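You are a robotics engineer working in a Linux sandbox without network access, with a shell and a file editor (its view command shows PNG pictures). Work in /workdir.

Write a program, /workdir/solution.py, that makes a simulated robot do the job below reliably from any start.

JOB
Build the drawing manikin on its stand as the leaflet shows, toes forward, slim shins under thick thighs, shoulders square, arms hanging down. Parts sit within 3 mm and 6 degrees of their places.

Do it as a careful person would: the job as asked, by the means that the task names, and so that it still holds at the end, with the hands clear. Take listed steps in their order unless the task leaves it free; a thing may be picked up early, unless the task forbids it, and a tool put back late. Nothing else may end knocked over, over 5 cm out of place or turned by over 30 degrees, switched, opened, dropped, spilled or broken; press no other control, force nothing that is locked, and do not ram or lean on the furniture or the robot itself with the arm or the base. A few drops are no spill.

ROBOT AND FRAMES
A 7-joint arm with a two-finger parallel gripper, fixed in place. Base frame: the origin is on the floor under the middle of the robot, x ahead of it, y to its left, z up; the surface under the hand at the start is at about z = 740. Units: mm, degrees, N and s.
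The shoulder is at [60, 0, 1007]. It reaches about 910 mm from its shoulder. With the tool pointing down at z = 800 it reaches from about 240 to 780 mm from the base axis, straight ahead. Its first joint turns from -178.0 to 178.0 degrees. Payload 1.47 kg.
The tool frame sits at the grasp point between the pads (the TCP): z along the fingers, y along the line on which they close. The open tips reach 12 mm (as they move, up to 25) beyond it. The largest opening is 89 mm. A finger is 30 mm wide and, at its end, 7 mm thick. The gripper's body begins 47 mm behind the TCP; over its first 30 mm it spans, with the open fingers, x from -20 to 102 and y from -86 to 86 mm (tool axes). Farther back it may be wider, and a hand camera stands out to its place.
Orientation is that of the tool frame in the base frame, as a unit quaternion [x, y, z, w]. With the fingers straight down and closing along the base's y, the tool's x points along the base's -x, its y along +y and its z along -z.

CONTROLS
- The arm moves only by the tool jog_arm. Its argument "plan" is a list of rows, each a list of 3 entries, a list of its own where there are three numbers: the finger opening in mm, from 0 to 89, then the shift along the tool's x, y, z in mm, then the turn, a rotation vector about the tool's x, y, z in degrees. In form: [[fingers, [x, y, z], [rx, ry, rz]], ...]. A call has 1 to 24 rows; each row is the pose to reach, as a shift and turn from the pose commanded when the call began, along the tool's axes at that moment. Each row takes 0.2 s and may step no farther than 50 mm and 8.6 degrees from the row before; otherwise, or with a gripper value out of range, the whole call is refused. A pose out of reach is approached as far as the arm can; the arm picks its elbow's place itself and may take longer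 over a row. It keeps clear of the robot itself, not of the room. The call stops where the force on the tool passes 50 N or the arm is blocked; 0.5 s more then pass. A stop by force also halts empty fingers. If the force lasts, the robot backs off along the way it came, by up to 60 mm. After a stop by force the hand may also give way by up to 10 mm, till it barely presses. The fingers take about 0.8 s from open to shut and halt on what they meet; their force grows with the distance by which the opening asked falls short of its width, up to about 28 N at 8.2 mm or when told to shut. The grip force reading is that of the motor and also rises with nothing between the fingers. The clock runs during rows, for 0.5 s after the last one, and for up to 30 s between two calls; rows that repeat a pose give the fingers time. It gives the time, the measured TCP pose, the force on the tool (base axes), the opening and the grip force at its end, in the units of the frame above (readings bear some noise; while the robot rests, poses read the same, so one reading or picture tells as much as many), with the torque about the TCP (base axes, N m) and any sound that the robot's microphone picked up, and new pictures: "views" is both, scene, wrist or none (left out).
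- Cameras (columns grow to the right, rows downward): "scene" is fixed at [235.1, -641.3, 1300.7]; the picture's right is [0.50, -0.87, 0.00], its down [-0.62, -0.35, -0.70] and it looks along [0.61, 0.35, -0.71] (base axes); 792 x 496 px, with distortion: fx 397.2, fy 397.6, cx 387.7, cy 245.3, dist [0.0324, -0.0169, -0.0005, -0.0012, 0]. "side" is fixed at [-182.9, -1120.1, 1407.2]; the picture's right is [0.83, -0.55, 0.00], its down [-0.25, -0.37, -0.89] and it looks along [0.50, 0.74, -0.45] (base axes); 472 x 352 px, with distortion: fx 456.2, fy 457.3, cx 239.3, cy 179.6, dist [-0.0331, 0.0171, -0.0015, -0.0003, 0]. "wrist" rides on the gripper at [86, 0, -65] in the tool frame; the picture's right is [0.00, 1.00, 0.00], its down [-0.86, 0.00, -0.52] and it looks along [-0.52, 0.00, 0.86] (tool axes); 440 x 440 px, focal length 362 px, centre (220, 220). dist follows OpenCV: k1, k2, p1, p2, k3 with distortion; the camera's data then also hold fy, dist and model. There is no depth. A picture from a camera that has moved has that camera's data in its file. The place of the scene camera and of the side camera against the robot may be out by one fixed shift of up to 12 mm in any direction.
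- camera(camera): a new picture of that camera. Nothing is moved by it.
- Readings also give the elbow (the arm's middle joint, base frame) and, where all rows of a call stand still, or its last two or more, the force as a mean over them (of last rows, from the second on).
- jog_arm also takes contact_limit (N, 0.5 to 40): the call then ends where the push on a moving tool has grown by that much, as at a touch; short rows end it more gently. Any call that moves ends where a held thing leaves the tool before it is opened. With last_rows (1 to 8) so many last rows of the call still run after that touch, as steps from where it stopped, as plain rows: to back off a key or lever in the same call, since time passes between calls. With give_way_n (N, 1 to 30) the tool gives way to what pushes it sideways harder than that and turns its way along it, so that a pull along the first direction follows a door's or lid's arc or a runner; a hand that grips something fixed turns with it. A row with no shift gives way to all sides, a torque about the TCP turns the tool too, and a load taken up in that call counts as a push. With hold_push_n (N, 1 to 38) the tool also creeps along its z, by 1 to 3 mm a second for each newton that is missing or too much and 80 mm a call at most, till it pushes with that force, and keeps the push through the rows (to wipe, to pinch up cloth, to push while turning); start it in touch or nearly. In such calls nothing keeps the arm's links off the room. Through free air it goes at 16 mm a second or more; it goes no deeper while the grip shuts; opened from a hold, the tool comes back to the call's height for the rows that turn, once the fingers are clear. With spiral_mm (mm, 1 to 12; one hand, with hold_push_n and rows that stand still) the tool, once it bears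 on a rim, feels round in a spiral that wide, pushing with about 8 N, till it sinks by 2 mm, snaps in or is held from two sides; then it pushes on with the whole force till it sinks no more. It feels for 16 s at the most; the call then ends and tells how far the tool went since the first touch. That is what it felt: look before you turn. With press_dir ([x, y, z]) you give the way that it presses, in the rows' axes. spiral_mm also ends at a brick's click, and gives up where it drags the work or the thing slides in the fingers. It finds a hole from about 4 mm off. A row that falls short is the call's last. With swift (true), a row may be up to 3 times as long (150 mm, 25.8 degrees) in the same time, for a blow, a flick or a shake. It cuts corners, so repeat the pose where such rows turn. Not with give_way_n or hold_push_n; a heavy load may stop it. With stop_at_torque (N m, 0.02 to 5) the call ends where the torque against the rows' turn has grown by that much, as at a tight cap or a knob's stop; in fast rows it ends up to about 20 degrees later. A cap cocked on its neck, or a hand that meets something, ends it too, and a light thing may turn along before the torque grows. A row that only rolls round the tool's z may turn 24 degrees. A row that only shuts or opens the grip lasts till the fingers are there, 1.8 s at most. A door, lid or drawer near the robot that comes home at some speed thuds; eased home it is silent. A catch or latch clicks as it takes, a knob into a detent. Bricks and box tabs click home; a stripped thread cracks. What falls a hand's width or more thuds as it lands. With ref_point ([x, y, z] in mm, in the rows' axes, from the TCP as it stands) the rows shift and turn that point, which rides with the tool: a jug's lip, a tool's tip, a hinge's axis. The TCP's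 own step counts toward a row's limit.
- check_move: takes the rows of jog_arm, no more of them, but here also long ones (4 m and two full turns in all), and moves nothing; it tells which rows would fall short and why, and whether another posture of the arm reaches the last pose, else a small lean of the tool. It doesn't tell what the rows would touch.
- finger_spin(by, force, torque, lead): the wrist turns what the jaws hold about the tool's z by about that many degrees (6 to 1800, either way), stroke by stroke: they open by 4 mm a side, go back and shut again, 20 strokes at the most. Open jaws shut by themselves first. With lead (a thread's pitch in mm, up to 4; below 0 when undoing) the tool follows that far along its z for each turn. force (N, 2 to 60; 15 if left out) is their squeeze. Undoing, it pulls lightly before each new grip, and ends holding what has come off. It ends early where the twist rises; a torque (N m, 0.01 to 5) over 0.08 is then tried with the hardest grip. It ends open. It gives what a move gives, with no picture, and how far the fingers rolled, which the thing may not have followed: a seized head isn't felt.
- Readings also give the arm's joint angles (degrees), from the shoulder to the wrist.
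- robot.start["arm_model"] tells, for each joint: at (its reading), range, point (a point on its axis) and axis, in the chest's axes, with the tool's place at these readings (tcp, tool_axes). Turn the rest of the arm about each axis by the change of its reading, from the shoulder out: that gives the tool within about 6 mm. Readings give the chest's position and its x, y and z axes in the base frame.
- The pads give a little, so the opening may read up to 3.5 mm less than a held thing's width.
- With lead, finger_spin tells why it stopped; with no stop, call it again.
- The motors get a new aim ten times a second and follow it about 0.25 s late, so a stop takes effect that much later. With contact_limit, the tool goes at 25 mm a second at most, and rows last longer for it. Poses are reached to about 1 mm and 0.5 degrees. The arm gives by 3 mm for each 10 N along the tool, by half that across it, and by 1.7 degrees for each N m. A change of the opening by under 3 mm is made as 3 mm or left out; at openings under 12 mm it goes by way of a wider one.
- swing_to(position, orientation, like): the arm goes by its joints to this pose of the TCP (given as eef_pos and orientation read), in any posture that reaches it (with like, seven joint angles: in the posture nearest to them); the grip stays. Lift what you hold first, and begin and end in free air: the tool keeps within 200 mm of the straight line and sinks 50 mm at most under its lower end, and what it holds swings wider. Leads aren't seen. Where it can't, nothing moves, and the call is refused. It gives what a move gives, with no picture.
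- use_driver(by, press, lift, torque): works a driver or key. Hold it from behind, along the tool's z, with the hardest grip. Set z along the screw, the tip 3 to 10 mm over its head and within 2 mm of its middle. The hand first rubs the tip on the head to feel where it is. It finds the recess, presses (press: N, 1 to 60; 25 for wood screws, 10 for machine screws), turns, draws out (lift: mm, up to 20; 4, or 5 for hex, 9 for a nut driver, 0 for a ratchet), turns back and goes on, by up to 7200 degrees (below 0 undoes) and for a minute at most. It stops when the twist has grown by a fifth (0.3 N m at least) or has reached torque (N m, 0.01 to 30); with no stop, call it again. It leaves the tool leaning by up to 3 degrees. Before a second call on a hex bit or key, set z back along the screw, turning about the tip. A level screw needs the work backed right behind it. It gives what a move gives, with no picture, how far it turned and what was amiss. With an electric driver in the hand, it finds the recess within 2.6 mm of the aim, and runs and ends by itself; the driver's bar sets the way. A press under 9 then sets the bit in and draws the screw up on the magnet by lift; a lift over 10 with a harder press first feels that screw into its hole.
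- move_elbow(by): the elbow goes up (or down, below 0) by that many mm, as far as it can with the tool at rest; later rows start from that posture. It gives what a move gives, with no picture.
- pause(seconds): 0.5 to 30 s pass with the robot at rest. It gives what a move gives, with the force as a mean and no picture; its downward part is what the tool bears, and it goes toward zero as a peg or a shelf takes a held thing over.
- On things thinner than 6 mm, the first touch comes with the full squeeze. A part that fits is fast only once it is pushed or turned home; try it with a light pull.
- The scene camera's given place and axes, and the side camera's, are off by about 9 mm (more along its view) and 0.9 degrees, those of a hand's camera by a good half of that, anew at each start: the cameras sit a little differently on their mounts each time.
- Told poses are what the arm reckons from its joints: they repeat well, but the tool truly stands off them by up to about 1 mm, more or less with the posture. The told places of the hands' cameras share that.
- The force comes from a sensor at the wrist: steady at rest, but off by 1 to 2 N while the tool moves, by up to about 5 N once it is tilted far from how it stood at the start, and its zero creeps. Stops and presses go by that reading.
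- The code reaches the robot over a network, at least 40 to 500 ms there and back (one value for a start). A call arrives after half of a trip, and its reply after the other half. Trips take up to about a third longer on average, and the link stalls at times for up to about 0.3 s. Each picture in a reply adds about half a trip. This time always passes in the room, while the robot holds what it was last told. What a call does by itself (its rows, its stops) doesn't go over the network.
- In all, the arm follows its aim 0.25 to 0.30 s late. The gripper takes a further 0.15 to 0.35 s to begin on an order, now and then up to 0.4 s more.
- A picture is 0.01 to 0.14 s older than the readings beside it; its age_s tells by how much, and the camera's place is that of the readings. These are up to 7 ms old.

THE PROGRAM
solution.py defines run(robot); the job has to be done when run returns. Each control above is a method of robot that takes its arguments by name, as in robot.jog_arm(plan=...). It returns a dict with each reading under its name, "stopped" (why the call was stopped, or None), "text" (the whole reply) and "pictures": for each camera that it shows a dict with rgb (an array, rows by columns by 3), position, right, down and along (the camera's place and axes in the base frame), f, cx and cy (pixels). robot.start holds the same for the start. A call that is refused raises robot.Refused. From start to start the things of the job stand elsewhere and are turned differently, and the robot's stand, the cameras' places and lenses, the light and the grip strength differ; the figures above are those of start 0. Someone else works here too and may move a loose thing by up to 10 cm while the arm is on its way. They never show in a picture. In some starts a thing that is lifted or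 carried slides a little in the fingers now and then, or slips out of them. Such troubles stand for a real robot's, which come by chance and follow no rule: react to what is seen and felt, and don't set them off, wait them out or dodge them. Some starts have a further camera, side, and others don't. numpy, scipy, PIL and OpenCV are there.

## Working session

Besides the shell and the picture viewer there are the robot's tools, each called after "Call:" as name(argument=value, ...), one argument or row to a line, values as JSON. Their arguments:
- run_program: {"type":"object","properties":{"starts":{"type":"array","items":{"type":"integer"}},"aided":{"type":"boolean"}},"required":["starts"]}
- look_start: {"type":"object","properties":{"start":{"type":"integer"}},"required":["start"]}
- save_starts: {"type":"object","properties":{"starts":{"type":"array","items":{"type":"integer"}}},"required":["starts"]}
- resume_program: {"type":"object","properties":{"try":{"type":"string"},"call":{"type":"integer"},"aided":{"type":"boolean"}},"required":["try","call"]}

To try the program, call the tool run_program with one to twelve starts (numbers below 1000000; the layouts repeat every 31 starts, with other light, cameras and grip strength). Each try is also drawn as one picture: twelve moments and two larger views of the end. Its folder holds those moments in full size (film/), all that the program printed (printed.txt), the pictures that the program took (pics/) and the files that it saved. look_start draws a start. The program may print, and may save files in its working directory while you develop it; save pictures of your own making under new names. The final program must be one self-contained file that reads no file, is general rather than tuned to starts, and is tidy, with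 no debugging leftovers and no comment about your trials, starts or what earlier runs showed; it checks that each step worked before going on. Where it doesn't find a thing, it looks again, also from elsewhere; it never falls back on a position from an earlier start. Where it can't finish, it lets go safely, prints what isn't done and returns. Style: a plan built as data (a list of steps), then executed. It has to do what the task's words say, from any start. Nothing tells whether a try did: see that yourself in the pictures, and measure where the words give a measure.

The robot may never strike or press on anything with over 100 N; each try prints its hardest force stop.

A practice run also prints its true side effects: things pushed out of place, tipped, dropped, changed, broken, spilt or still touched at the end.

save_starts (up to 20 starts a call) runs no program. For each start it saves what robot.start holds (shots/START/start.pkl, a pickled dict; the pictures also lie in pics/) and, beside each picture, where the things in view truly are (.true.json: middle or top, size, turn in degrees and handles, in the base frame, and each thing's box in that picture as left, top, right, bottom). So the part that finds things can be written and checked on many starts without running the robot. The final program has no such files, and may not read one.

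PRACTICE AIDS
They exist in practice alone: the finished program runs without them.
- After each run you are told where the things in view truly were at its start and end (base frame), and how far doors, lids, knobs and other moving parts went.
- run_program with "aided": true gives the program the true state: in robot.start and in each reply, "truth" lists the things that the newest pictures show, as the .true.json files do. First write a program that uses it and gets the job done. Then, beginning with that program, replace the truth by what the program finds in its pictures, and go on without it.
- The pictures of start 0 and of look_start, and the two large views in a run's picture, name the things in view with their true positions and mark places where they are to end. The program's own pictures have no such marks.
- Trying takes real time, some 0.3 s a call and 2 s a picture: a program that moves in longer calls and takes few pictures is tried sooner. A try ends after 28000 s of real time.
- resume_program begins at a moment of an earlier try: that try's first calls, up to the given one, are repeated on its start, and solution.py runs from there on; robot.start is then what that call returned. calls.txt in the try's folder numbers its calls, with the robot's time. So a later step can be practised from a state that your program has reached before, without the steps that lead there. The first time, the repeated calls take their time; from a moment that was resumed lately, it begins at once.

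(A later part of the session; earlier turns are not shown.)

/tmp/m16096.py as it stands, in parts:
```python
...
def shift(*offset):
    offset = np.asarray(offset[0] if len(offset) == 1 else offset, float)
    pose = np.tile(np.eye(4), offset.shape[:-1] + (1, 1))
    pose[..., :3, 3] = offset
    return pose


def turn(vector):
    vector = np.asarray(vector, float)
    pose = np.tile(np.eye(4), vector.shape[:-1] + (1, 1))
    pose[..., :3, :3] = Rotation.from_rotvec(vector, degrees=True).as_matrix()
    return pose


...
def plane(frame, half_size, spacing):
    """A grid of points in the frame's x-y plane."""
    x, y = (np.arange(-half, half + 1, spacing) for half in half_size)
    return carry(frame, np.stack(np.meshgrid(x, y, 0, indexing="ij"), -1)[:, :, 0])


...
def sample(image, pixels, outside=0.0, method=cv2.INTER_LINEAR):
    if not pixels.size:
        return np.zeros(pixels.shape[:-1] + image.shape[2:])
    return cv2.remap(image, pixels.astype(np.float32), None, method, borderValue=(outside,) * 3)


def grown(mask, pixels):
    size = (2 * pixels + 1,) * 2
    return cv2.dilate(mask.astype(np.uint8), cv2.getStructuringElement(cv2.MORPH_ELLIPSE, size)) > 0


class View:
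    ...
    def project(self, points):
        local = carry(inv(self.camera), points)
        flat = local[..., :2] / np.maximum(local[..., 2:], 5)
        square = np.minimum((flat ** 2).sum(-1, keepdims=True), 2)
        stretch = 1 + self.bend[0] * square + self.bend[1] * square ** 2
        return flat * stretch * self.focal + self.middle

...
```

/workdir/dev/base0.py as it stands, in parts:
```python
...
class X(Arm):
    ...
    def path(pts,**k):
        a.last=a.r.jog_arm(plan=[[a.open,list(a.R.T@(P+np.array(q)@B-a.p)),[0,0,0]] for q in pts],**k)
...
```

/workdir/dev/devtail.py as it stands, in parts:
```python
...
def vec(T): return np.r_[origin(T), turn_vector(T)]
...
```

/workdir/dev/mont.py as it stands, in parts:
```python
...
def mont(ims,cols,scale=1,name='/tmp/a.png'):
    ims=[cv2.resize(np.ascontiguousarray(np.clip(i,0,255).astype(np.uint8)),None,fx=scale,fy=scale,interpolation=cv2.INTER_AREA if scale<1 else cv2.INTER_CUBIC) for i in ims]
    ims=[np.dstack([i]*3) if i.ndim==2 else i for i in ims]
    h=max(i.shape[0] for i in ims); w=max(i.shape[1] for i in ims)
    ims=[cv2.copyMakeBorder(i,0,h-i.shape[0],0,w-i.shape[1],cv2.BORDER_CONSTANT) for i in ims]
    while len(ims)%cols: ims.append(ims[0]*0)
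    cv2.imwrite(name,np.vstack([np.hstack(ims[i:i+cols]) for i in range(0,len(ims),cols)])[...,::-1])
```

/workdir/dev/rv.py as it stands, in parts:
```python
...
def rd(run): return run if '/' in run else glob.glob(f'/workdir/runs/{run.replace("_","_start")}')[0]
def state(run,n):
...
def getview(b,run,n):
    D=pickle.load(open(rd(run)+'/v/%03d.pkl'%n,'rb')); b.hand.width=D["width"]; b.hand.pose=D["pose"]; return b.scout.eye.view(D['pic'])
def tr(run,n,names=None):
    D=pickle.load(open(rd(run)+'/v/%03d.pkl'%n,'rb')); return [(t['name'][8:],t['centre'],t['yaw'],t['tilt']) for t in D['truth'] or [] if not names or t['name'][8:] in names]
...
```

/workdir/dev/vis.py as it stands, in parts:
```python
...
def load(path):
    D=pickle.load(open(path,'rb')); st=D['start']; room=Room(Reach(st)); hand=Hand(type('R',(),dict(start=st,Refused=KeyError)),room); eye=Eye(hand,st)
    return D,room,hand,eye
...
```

Call:
run_program(
  starts=[153,163,156,155,161,157,29,5014],
  aided=true,
)

```text
start 153: the program ran to its end; ended at 126 s after 57 calls; force stops 0; side effects: none; picture: runs/052_start153/film.png
truly, at the start (base frame, mm): manikin stand middle [362.0, 453.0, 774.0], turned -116.0 degrees; manikin foot middle [357.0, 168.0, 754.0], turned -28.0 degrees; manikin shin middle [235.0, 572.0, 791.0], turned 133.0 degrees; manikin thigh middle [408.0, 574.0, 795.0], turned -28.0 degrees; manikin foot middle [400.0, 215.0, 757.0], turned 82.0 degrees; manikin shin middle [439.0, 124.0, 791.0], turned -176.0 degrees; manikin thigh middle [621.0, 145.0, 795.0], turned 25.0 degrees; manikin hips middle [313.0, 598.0, 783.0], turned -123.0 degrees; manikin waist ball middle [218.0, 341.0, 759.0], turned 125.0 degrees; manikin chest middle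 [505.0, 53.0, 787.0], turned -35.0 degrees; manikin head middle [598.0, 259.0, 775.0], turned -46.0 degrees; manikin arm middle [164.0, 602.0, 757.0], turned 136.0 degrees; manikin arm middle [716.0, 61.0, 757.0], turned -44.0 degrees; manikin work board middle [439.0, 331.0, 750.0], turned -44.0 degrees
truly, at the end (base frame, mm): manikin stand middle [362.0, 453.0, 774.0], turned -116.0 degrees; manikin foot middle [357.0, 168.0, 754.0], turned -28.0 degrees; manikin shin middle [235.0, 572.0, 791.0], turned 133.0 degrees; manikin thigh middle [408.0, 574.0, 795.0], turned -28.0 degrees; manikin foot middle [400.0, 215.0, 757.0], turned 82.0 degrees; manikin shin middle [439.0, 124.0, 791.0], turned -176.0 degrees; manikin thigh middle [621.0, 145.0, 795.0], turned 25.0 degrees; manikin hips middle [313.0, 598.0, 783.0], turned -123.0 degrees; manikin waist ball middle [218.0, 341.0, 759.0], turned 125.0 degrees; manikin chest middle [505.0, 53.0, 787.0], turned -35.0 degrees; manikin head middle [598.0, 259.0, 775.0], turned -46.0 degrees; manikin arm middle [164.0, 602.0, 757.0], turned 136.0 degrees; manikin arm middle [716.0, 61.0, 757.0], turned -44.0 degrees; manikin work board middle [439.0, 331.0, 750.0], turned -44.0 degrees; manikin leaflet middle [655.0, 577.0, 873.0], turned -55.0 degrees

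start 163: the program ran to its end; ended at 130 s after 70 calls; force stops 0; side effects: none; picture: runs/052_start163/film.png
truly, at the start (base frame, mm): manikin stand middle [349.0, 384.0, 774.0], turned -168.0 degrees; manikin foot middle [147.0, 452.0, 757.0], turned 176.0 degrees; manikin shin middle [76.0, 432.0, 791.0], turned 15.0 degrees; manikin thigh middle [342.0, 563.0, 795.0], turned -2.0 degrees; manikin foot middle [730.0, 137.0, 757.0], turned 130.0 degrees; manikin shin middle [390.0, 59.0, 782.0], turned -141.0 degrees; manikin thigh middle [516.0, 303.0, 795.0], turned 128.0 degrees; manikin hips middle [226.0, 246.0, 783.0], turned 64.0 degrees; manikin waist ball middle [147.0, 539.0, 759.0], turned 135.0 degrees; manikin chest middle [375.0, 221.0, 787.0], turned 9.0 degrees; manikin head middle [452.0, 179.0, 775.0], turned 54.0 degrees; manikin arm middle [117.0, 579.0, 757.0], turned 135.0 degrees; manikin arm middle [663.0, 32.0, 757.0], turned -45.0 degrees; manikin work board middle [389.0, 304.0, 750.0], turned -45.0 degrees; manikin leaflet middle [654.0, 444.0, 873.0], turned -46.0 degrees
truly, at the end (base frame, mm): manikin stand middle [349.0, 384.0, 774.0], turned -168.0 degrees; manikin foot middle [147.0, 452.0, 757.0], turned 176.0 degrees; manikin shin middle [76.0, 432.0, 791.0], turned 15.0 degrees; manikin thigh middle [342.0, 563.0, 795.0], turned -2.0 degrees; manikin foot middle [730.0, 137.0, 757.0], turned 130.0 degrees; manikin shin middle [390.0, 59.0, 782.0], turned -141.0 degrees; manikin thigh middle [516.0, 303.0, 795.0], turned 128.0 degrees; manikin hips middle [226.0, 246.0, 783.0], turned 64.0 degrees; manikin waist ball middle [147.0, 539.0, 759.0], turned 135.0 degrees; manikin chest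 middle [375.0, 221.0, 787.0], turned 9.0 degrees; manikin head middle [452.0, 179.0, 775.0], turned 54.0 degrees; manikin arm middle [117.0, 579.0, 757.0], turned 135.0 degrees; manikin arm middle [663.0, 32.0, 757.0], turned -45.0 degrees; manikin leaflet middle [654.0, 444.0, 873.0], turned -46.0 degrees; manikin work board middle [389.0, 304.0, 750.0], turned -45.0 degrees

start 156: the program ran to its end; ended at 104 s after 57 calls; force stops 0; side effects: none; picture: runs/052_start156/film.png
truly, at the start (base frame, mm): manikin stand middle [648.0, 267.0, 774.0], turned 32.0 degrees; manikin foot middle [443.0, 605.0, 757.0], turned 155.0 degrees; manikin shin middle [459.0, 201.0, 791.0], turned 133.0 degrees; manikin thigh middle [240.0, 401.0, 795.0], turned 72.0 degrees; manikin foot middle [479.0, 267.0, 757.0], turned 51.0 degrees; manikin shin middle [493.0, 150.0, 791.0], turned 106.0 degrees; manikin thigh middle [525.0, 197.0, 795.0], turned 16.0 degrees; manikin hips middle [349.0, 648.0, 783.0], turned 10.0 degrees; manikin waist ball middle [309.0, 316.0, 759.0], turned -11.0 degrees; manikin chest middle [626.0, 30.0, 787.0], turned -42.0 degrees; manikin head middle [647.0, -40.0, 775.0], turned 119.0 degrees; manikin arm middle [274.0, 550.0, 757.0], turned 134.0 degrees; manikin arm middle [814.0, -3.0, 757.0], turned -46.0 degrees; manikin work board middle [543.0, 273.0, 750.0], turned -46.0 degrees
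truly, at the end (base frame, mm): manikin stand middle [648.0, 267.0, 774.0], turned 32.0 degrees; manikin foot middle [443.0, 605.0, 757.0], turned 155.0 degrees; manikin shin middle [459.0, 201.0, 791.0], turned 133.0 degrees; manikin thigh middle [240.0, 401.0, 795.0], turned 72.0 degrees; manikin foot middle [479.0, 267.0, 757.0], turned 51.0 degrees; manikin shin middle [493.0, 150.0, 791.0], turned 106.0 degrees; manikin thigh middle [525.0, 197.0, 795.0], turned 16.0 degrees; manikin hips middle [349.0, 648.0, 783.0], turned 10.0 degrees; manikin waist ball middle [309.0, 316.0, 759.0], turned -11.0 degrees; manikin chest middle [626.0, 30.0, 787.0], turned -42.0 degrees; manikin head middle [647.0, -40.0, 775.0], turned 119.0 degrees; manikin arm middle [274.0, 550.0, 757.0], turned 134.0 degrees; manikin arm middle [814.0, -3.0, 757.0], turned -46.0 degrees; manikin work board middle [543.0, 273.0, 750.0], turned -46.0 degrees; manikin leaflet middle [805.0, 456.0, 873.0], turned -49.0 degrees

start 155: the program ran to its end; ended at 104 s after 59 calls; force stops 0; side effects: none; picture: runs/052_start155/film.png
truly, at the start (base frame, mm): manikin stand middle [458.0, -176.0, 774.0], turned 94.0 degrees; manikin foot middle [310.0, 126.0, 757.0], turned -130.0 degrees; manikin shin middle [404.0, 42.0, 791.0], turned 139.0 degrees; manikin thigh middle [295.0, 29.0, 795.0], turned -84.0 degrees; manikin foot middle [404.0, -459.0, 757.0], turned 100.0 degrees; manikin shin middle [330.0, -166.0, 791.0], turned 21.0 degrees; manikin thigh middle [584.0, -65.0, 795.0], turned -3.0 degrees; manikin hips middle [454.0, 19.0, 783.0], turned -85.0 degrees; manikin waist ball middle [442.0, 213.0, 759.0], turned 168.0 degrees; manikin chest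 middle [540.0, -409.0, 787.0], turned 141.0 degrees; manikin head middle [578.0, -288.0, 775.0], turned -145.0 degrees; manikin arm middle [434.0, 264.0, 757.0], turned 91.0 degrees; manikin arm middle [452.0, -509.0, 757.0], turned -89.0 degrees; manikin work board middle [441.0, -123.0, 750.0], turned -89.0 degrees
truly, at the end (base frame, mm): manikin stand middle [458.0, -176.0, 774.0], turned 94.0 degrees; manikin foot middle [310.0, 126.0, 757.0], turned -130.0 degrees; manikin shin middle [404.0, 42.0, 791.0], turned 139.0 degrees; manikin thigh middle [295.0, 29.0, 795.0], turned -84.0 degrees; manikin foot middle [404.0, -459.0, 757.0], turned 100.0 degrees; manikin shin middle [330.0, -166.0, 791.0], turned 21.0 degrees; manikin thigh middle [584.0, -65.0, 795.0], turned -3.0 degrees; manikin hips middle [454.0, 19.0, 783.0], turned -85.0 degrees; manikin waist ball middle [442.0, 213.0, 759.0], turned 168.0 degrees; manikin chest middle [540.0, -409.0, 787.0], turned 141.0 degrees; manikin head middle [578.0, -288.0, 775.0], turned -145.0 degrees; manikin arm middle [434.0, 264.0, 757.0], turned 91.0 degrees; manikin arm middle [452.0, -509.0, 757.0], turned -89.0 degrees; manikin work board middle [441.0, -123.0, 750.0], turned -89.0 degrees; manikin leaflet middle [764.0, -80.0, 873.0], turned -80.0 degrees

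start 161: the program ran to its end; ended at 106 s after 55 calls; force stops 0; side effects: none; picture: runs/052_start161/film.png
truly, at the start (base frame, mm): manikin stand middle [391.0, 432.0, 774.0], turned 111.0 degrees; manikin foot middle [-62.0, 583.0, 757.0], turned 154.0 degrees; manikin shin middle [126.0, 702.0, 791.0], turned 94.0 degrees; manikin thigh middle [123.0, 553.0, 795.0], turned -122.0 degrees; manikin foot middle [486.0, 188.0, 757.0], turned 163.0 degrees; manikin shin middle [306.0, 238.0, 791.0], turned 129.0 degrees; manikin thigh middle [343.0, 302.0, 795.0], turned 23.0 degrees; manikin hips middle [234.0, 450.0, 783.0], turned 22.0 degrees; manikin waist ball middle [254.0, 620.0, 759.0], turned -121.0 degrees; manikin chest middle [569.0, 281.0, 787.0], turned 84.0 degrees; manikin head middle [209.0, 299.0, 775.0], turned 31.0 degrees; manikin arm middle [9.0, 682.0, 757.0], turned 136.0 degrees; manikin arm middle [566.0, 145.0, 757.0], turned -44.0 degrees
truly, at the end (base frame, mm): manikin stand middle [391.0, 432.0, 774.0], turned 111.0 degrees; manikin foot middle [-62.0, 583.0, 757.0], turned 154.0 degrees; manikin shin middle [126.0, 702.0, 791.0], turned 94.0 degrees; manikin thigh middle [123.0, 553.0, 795.0], turned -122.0 degrees; manikin foot middle [486.0, 188.0, 757.0], turned 163.0 degrees; manikin shin middle [306.0, 238.0, 791.0], turned 129.0 degrees; manikin thigh middle [343.0, 302.0, 795.0], turned 23.0 degrees; manikin hips middle [234.0, 450.0, 783.0], turned 22.0 degrees; manikin waist ball middle [254.0, 620.0, 759.0], turned -121.0 degrees; manikin chest middle [569.0, 281.0, 787.0], turned 84.0 degrees; manikin head middle [209.0, 299.0, 775.0], turned 31.0 degrees; manikin arm middle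 [9.0, 682.0, 757.0], turned 136.0 degrees; manikin arm middle [566.0, 145.0, 757.0], turned -44.0 degrees; manikin work board middle [286.0, 412.0, 750.0], turned -44.0 degrees; manikin leaflet middle [518.0, 626.0, 873.0], turned -54.0 degrees

start 157: the program ran to its end; ended at 124 s after 56 calls; force stops 0; side effects: none; picture: runs/052_start157/film.png
truly, at the start (base frame, mm): manikin stand middle [617.0, 105.0, 774.0], turned 154.0 degrees; manikin foot middle [337.0, 342.0, 757.0], turned -108.0 degrees; manikin shin middle [105.0, 463.0, 791.0], turned 30.0 degrees; manikin thigh middle [302.0, 272.0, 795.0], turned -9.0 degrees; manikin foot middle [394.0, 375.0, 757.0], turned -163.0 degrees; manikin shin middle [609.0, -48.0, 791.0], turned -102.0 degrees; manikin thigh middle [721.0, 172.0, 795.0], turned 86.0 degrees; manikin hips middle [178.0, 424.0, 783.0], turned -175.0 degrees; manikin waist ball middle [376.0, 445.0, 759.0], turned -115.0 degrees; manikin chest middle [632.0, 253.0, 787.0], turned -60.0 degrees; manikin head middle [412.0, 192.0, 775.0], turned -117.0 degrees; manikin arm middle [155.0, 547.0, 757.0], turned 135.0 degrees; manikin arm middle [699.0, -1.0, 757.0], turned -45.0 degrees; manikin work board middle [426.0, 272.0, 750.0], turned -45.0 degrees; manikin leaflet middle [698.0, 443.0, 873.0], turned -42.0 degrees
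truly, at the end (base frame, mm): manikin stand middle [617.0, 105.0, 774.0], turned 154.0 degrees; manikin foot middle [337.0, 342.0, 757.0], turned -108.0 degrees; manikin shin middle [105.0, 463.0, 791.0], turned 30.0 degrees; manikin thigh middle [302.0, 272.0, 795.0], turned -9.0 degrees; manikin foot middle [394.0, 375.0, 757.0], turned -163.0 degrees; manikin shin middle [609.0, -48.0, 791.0], turned -102.0 degrees; manikin thigh middle [721.0, 172.0, 795.0], turned 86.0 degrees; manikin hips middle [178.0, 424.0, 783.0], turned -175.0 degrees; manikin waist ball middle [376.0, 445.0, 759.0], turned -115.0 degrees; manikin chest middle [632.0, 253.0, 787.0], turned -60.0 degrees; manikin head middle [412.0, 192.0, 775.0], turned -117.0 degrees; manikin arm middle [155.0, 547.0, 757.0], turned 135.0 degrees; manikin arm middle [699.0, -1.0, 757.0], turned -45.0 degrees; manikin work board middle [426.0, 272.0, 750.0], turned -45.0 degrees; manikin leaflet middle [698.0, 443.0, 873.0], turned -42.0 degrees

start 29: the program ran to its end; ended at 103 s after 56 calls; force stops 0; side effects: none; picture: runs/052_start29/film.png
truly, at the start (base frame, mm): manikin stand middle [362.0, 453.0, 774.0], turned -116.0 degrees; manikin foot middle [357.0, 168.0, 754.0], turned -28.0 degrees; manikin shin middle [235.0, 572.0, 791.0], turned 133.0 degrees; manikin thigh middle [408.0, 574.0, 795.0], turned -28.0 degrees; manikin foot middle [400.0, 215.0, 757.0], turned 82.0 degrees; manikin shin middle [439.0, 124.0, 791.0], turned -176.0 degrees; manikin thigh middle [621.0, 145.0, 795.0], turned 25.0 degrees; manikin hips middle [313.0, 598.0, 783.0], turned -123.0 degrees; manikin waist ball middle [218.0, 341.0, 759.0], turned 125.0 degrees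; manikin chest middle [505.0, 53.0, 787.0], turned -35.0 degrees; manikin head middle [598.0, 259.0, 775.0], turned -46.0 degrees; manikin arm middle [164.0, 602.0, 757.0], turned 136.0 degrees; manikin arm middle [716.0, 61.0, 757.0], turned -44.0 degrees; manikin work board middle [439.0, 331.0, 750.0], turned -44.0 degrees; manikin leaflet middle [655.0, 577.0, 873.0], turned -55.0 degrees
truly, at the end (base frame, mm): manikin stand middle [362.0, 453.0, 774.0], turned -116.0 degrees; manikin foot middle [357.0, 168.0, 754.0], turned -28.0 degrees; manikin shin middle [235.0, 572.0, 791.0], turned 133.0 degrees; manikin thigh middle [408.0, 574.0, 795.0], turned -28.0 degrees; manikin foot middle [400.0, 215.0, 757.0], turned 82.0 degrees; manikin shin middle [439.0, 124.0, 791.0], turned -176.0 degrees; manikin thigh middle [621.0, 145.0, 795.0], turned 25.0 degrees; manikin hips middle [313.0, 598.0, 783.0], turned -123.0 degrees; manikin waist ball middle [218.0, 341.0, 759.0], turned 125.0 degrees; manikin chest middle [505.0, 53.0, 787.0], turned -35.0 degrees; manikin head middle [598.0, 259.0, 775.0], turned -46.0 degrees; manikin arm middle [164.0, 602.0, 757.0], turned 136.0 degrees; manikin arm middle [716.0, 61.0, 757.0], turned -44.0 degrees; manikin work board middle [439.0, 331.0, 750.0], turned -44.0 degrees; manikin leaflet middle [655.0, 577.0, 873.0], turned -55.0 degrees

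start 5014: the program ran to its end; ended at 99 s after 56 calls; force stops 0; side effects: none; picture: runs/052_start5014/film.png
truly, at the start (base frame, mm): manikin stand middle [416.0, 346.0, 774.0], turned 2.0 degrees; manikin foot middle [273.0, 578.0, 757.0], turned 179.0 degrees; manikin shin middle [120.0, 404.0, 782.0], turned 12.0 degrees; manikin thigh middle [240.0, 416.0, 795.0], turned -147.0 degrees; manikin foot middle [687.0, 202.0, 757.0], turned -154.0 degrees; manikin shin middle [715.0, 283.0, 791.0], turned 105.0 degrees; manikin thigh middle [641.0, 105.0, 795.0], turned -165.0 degrees; manikin hips middle [347.0, 485.0, 783.0], turned -155.0 degrees; manikin waist ball middle [144.0, 481.0, 759.0], turned 123.0 degrees; manikin chest middle [549.0, 294.0, 787.0], turned -106.0 degrees; manikin head middle [617.0, -10.0, 775.0], turned 176.0 degrees; manikin arm middle [151.0, 631.0, 757.0], turned 135.0 degrees; manikin arm middle [695.0, 82.0, 757.0], turned -45.0 degrees; manikin work board middle [422.0, 356.0, 750.0], turned -45.0 degrees; manikin leaflet middle [570.0, 613.0, 873.0], turned -43.0 degrees
truly, at the end (base frame, mm): manikin stand middle [416.0, 346.0, 774.0], turned 2.0 degrees; manikin foot middle [273.0, 578.0, 757.0], turned 179.0 degrees; manikin shin middle [120.0, 404.0, 782.0], turned 12.0 degrees; manikin thigh middle [240.0, 416.0, 795.0], turned -147.0 degrees; manikin foot middle [687.0, 202.0, 757.0], turned -154.0 degrees; manikin shin middle [715.0, 283.0, 791.0], turned 105.0 degrees; manikin thigh middle [641.0, 105.0, 795.0], turned -165.0 degrees; manikin hips middle [347.0, 485.0, 783.0], turned -155.0 degrees; manikin waist ball middle [144.0, 481.0, 759.0], turned 123.0 degrees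; manikin chest middle [549.0, 294.0, 787.0], turned -106.0 degrees; manikin head middle [617.0, -10.0, 775.0], turned 176.0 degrees; manikin arm middle [151.0, 631.0, 757.0], turned 135.0 degrees; manikin arm middle [695.0, 82.0, 757.0], turned -45.0 degrees; manikin work board middle [422.0, 356.0, 750.0], turned -45.0 degrees; manikin leaflet middle [570.0, 613.0, 873.0], turned -43.0 degrees
```

```bash
cd /workdir/dev; cat > tmp/l1.py <<'E'
import sys; sys.path.insert(0,'/workdir/dev')
from rv import *
ims=[]; DATA=[]
for run in '052_153 052_163 052_156 052_155 052_161 052_157 052_29 052_5014'.split():
    n=len(glob.glob(rd(run)+'/v/*.pkl')); n0=int([l for l in open(rd(run)+'/notes.txt') if 'LEAF' in l][0].split()[-1])
    b,_=state(run,n)
    L=[t for i in range(1,n+1) for t in tr(run,i,['leaflet'])][0]
    print(run,n-n0,L, vec(inv(b.room.board)@shift(L[1])@turn(Z*L[2])))
    F=shift(L[1][0],L[1][1],740)@turn(Z*L[2])@shift(0,-96.5,0)
    views=[getview(b,run,i) for i in range(n0+1,n+1)]
    DATA.append((run,F,b.room.board,views))
    if len(ims)<12:
      for v in views:
        P=plane(F@turn(X*70)@shift(0,140,0),(250,170),1)
        im=np.ascontiguousarray(np.uint8(np.clip(sample(v.rgb,v.project(P)),0,255)).transpose(1,0,2)[::-1]); cv2.rectangle(im,(40,30),(460,310),(255,0,0),1)
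        ims.append(im)
pickle.dump(DATA,open('/tmp/lv.pkl','wb'))
mont(ims,3)
E
python tmp/l1.py
```

```text
052_153 3 ('leaflet', [655.0, 577.0, 873.0], -55.0, 0) [-19.06 328.5  124.     0.     0.   -10.5 ]
052_163 3 ('leaflet', [654.0, 444.0, 873.0], -46.0, 0) [ 82.9  286.07 124.     0.     0.    -0.5 ]
052_156 3 ('leaflet', [805.0, 456.0, 873.0], -49.0, 0) [ 53.81 316.69 124.     0.     0.    -3.5 ]
052_155 3 ('leaflet', [764.0, -80.0, 873.0], -80.0, 0) [-34.53 324.68 124.     0.     0.     8.5 ]
052_161 3 ('leaflet', [518.0, 626.0, 873.0], -54.0, 0) [ 17.18 313.7  124.     0.     0.   -10.  ]
052_157 3 ('leaflet', [698.0, 443.0, 873.0], -42.0, 0) [ 68.78 313.15 124.     0.     0.     3.5 ]
052_29 3 ('leaflet', [655.0, 577.0, 873.0], -55.0, 0) [-15.85 327.46 124.     0.     0.   -11.  ]
052_5014 3 ('leaflet', [570.0, 613.0, 873.0], -43.0, 0) [-79.95 284.89 124.     0.     0.     2.5 ]
```

View /tmp/a.png

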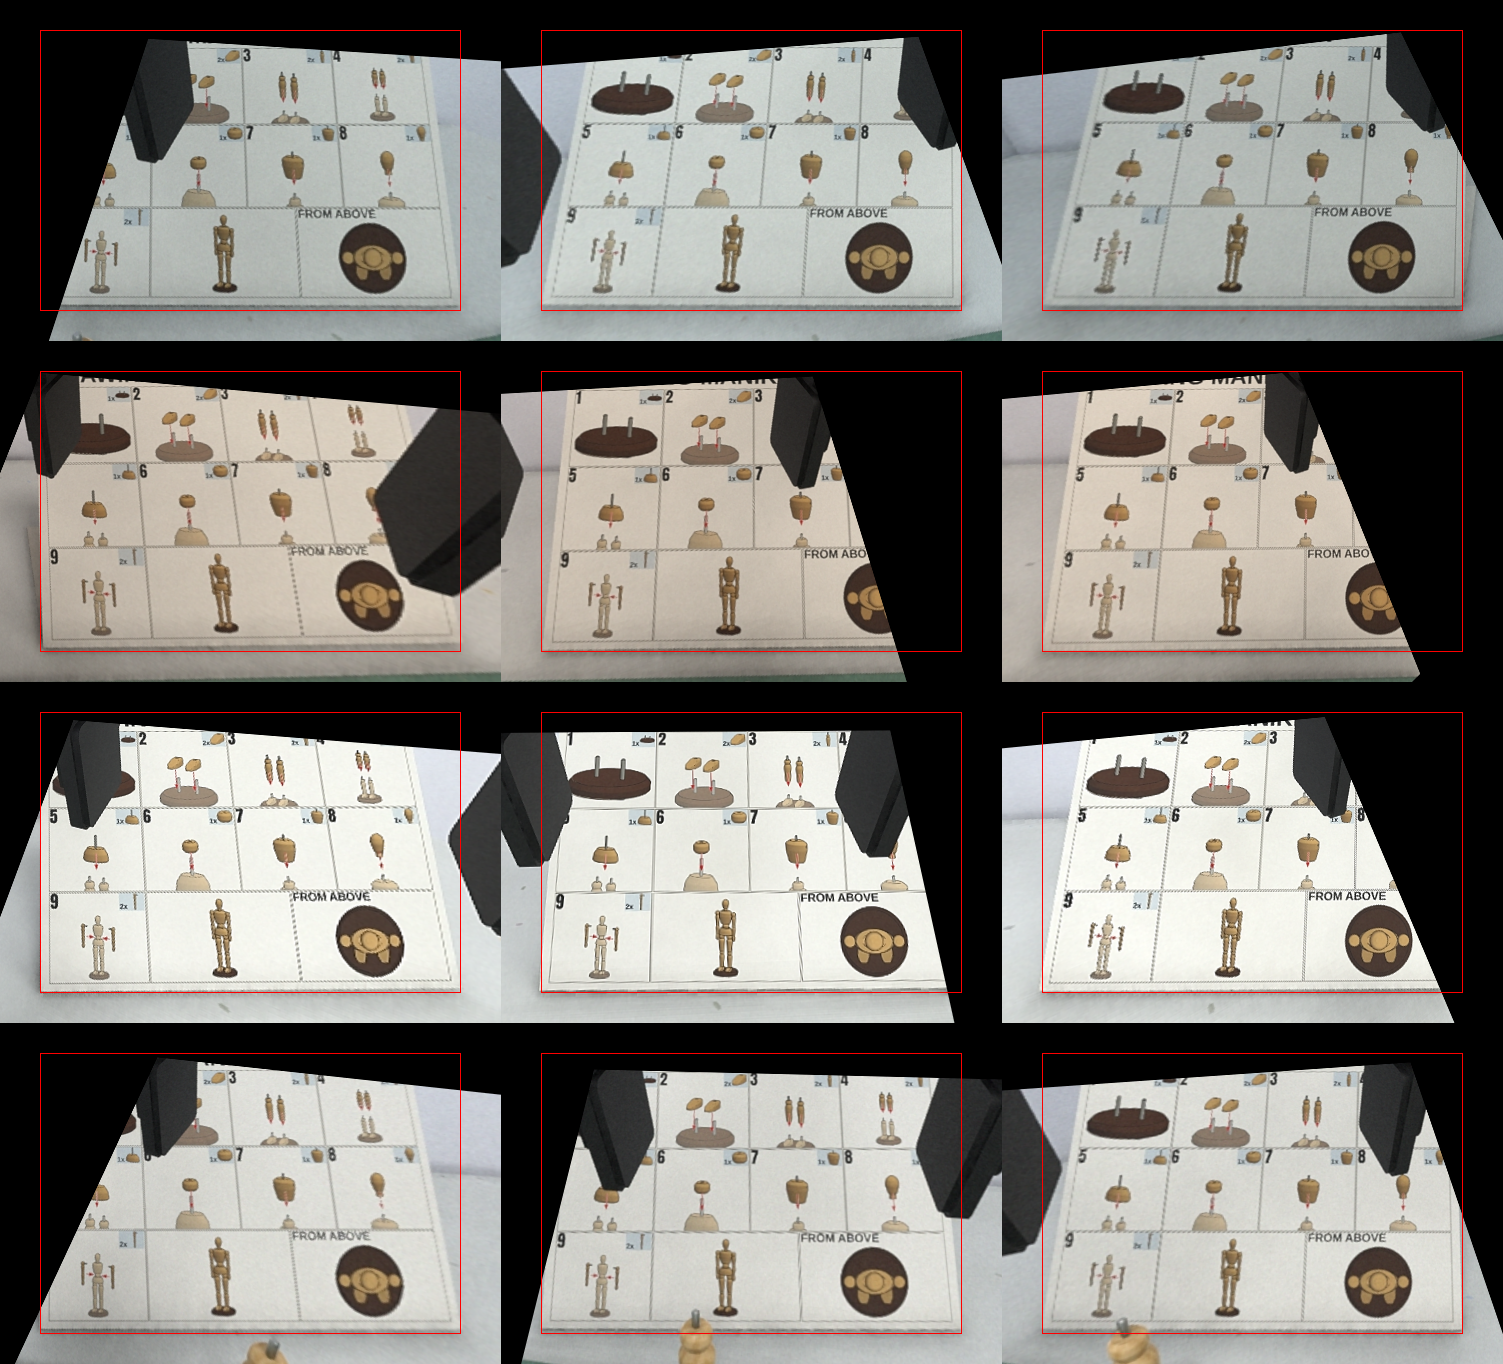

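```bash
cd /workdir/dev; cat > tmp/l2.py <<'E'
import sys; sys.path.insert(0,'/workdir/dev')
from rv import *
from scipy.optimize import minimize
DATA=pickle.load(open('/tmp/lv.pkl','rb'))
def detail(v):
    g=np.log(v.rgb.sum(2)+30); d=cv2.GaussianBlur(g,(0,0),1.2)-cv2.GaussianBlur(g,(0,0),5)
    return np.where(grown(v.blocked,8),np.nan,np.clip(d,-.1,.1)).astype(np.float32)
def score(views,D,F,lean):
    P=plane(F@turn(X*(90-lean))@shift(0,130,0),(210,130),2)
    S=np.array([sample(d,v.project(P),np.nan) for v,d in zip(views,D)])
    a=S*np.roll(S,1,0); bb=(S**2+np.roll(S,1,0)**2)/2
    return np.nansum(a)/np.nansum(bb)
ims=[]
for run,F,board,views in DATA:
    D=[detail(v) for v in views]
    r=minimize(lambda p:-score(views,D,F@shift(0,p[0],0)@turn(Z*p[1]),p[2]),[0,0,35],method='Nelder-Mead',options=dict(initial_simplex=np.array([0,0,35])+np.vstack([np.zeros(3),np.diag([3,1,2])])))
    r2=minimize(lambda p:-score(views,D,F@shift(0,p[0],0)@turn(Z*p[1]),35),[0,0],method='Nelder-Mead',options=dict(initial_simplex=np.vstack([np.zeros(2),np.diag([3,1])])))
    print(run,r.x,-r.fun,r2.x,-r2.fun)
    P=plane(F@shift(0,r2.x[0],0)@turn(Z*r2.x[1])@turn(X*55)@shift(0,160,0),(250,190),1); v=views[1]
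    im=np.ascontiguousarray(np.uint8(np.clip(sample(v.rgb,v.project(P)),0,255)).transpose(1,0,2)[::-1]); cv2.rectangle(im,(40,30),(460,350),(255,0,0),1); ims.append(im)
mont(ims[:6],3)
E
python tmp/l2.py
```

```text
052_153 [-1.06 -0.09 29.78] 0.9527990221977234 [-9.22 -0.15] 0.6835299730300903
052_163 [-3.02  0.27 29.64] 0.7550210356712341 [-18.43   4.24] 0.4975590407848358
052_156 [-2.91  0.44 30.19] 0.932712733745575 [-11.3    1.16] 0.655513346195221
052_155 [-2.12 -0.1  29.98] 0.936616063117981 [-10.06  -0.38] 0.6438516974449158
052_161 [-1.92 -0.47 30.01] 0.9446266889572144 [-10.45  -0.19] 0.6447696685791016
052_157 [-3.44 -0.2  29.98] 0.9485738277435303 [-11.66   1.06] 0.6612900495529175
052_29 [-2.87 -0.27 30.03] 0.9546180367469788 [-11.26  -0.13] 0.6921631097793579
052_5014 [-2.53  0.04 29.86] 0.9351452589035034 [-9.99 -0.12] 0.6624741554260254
```

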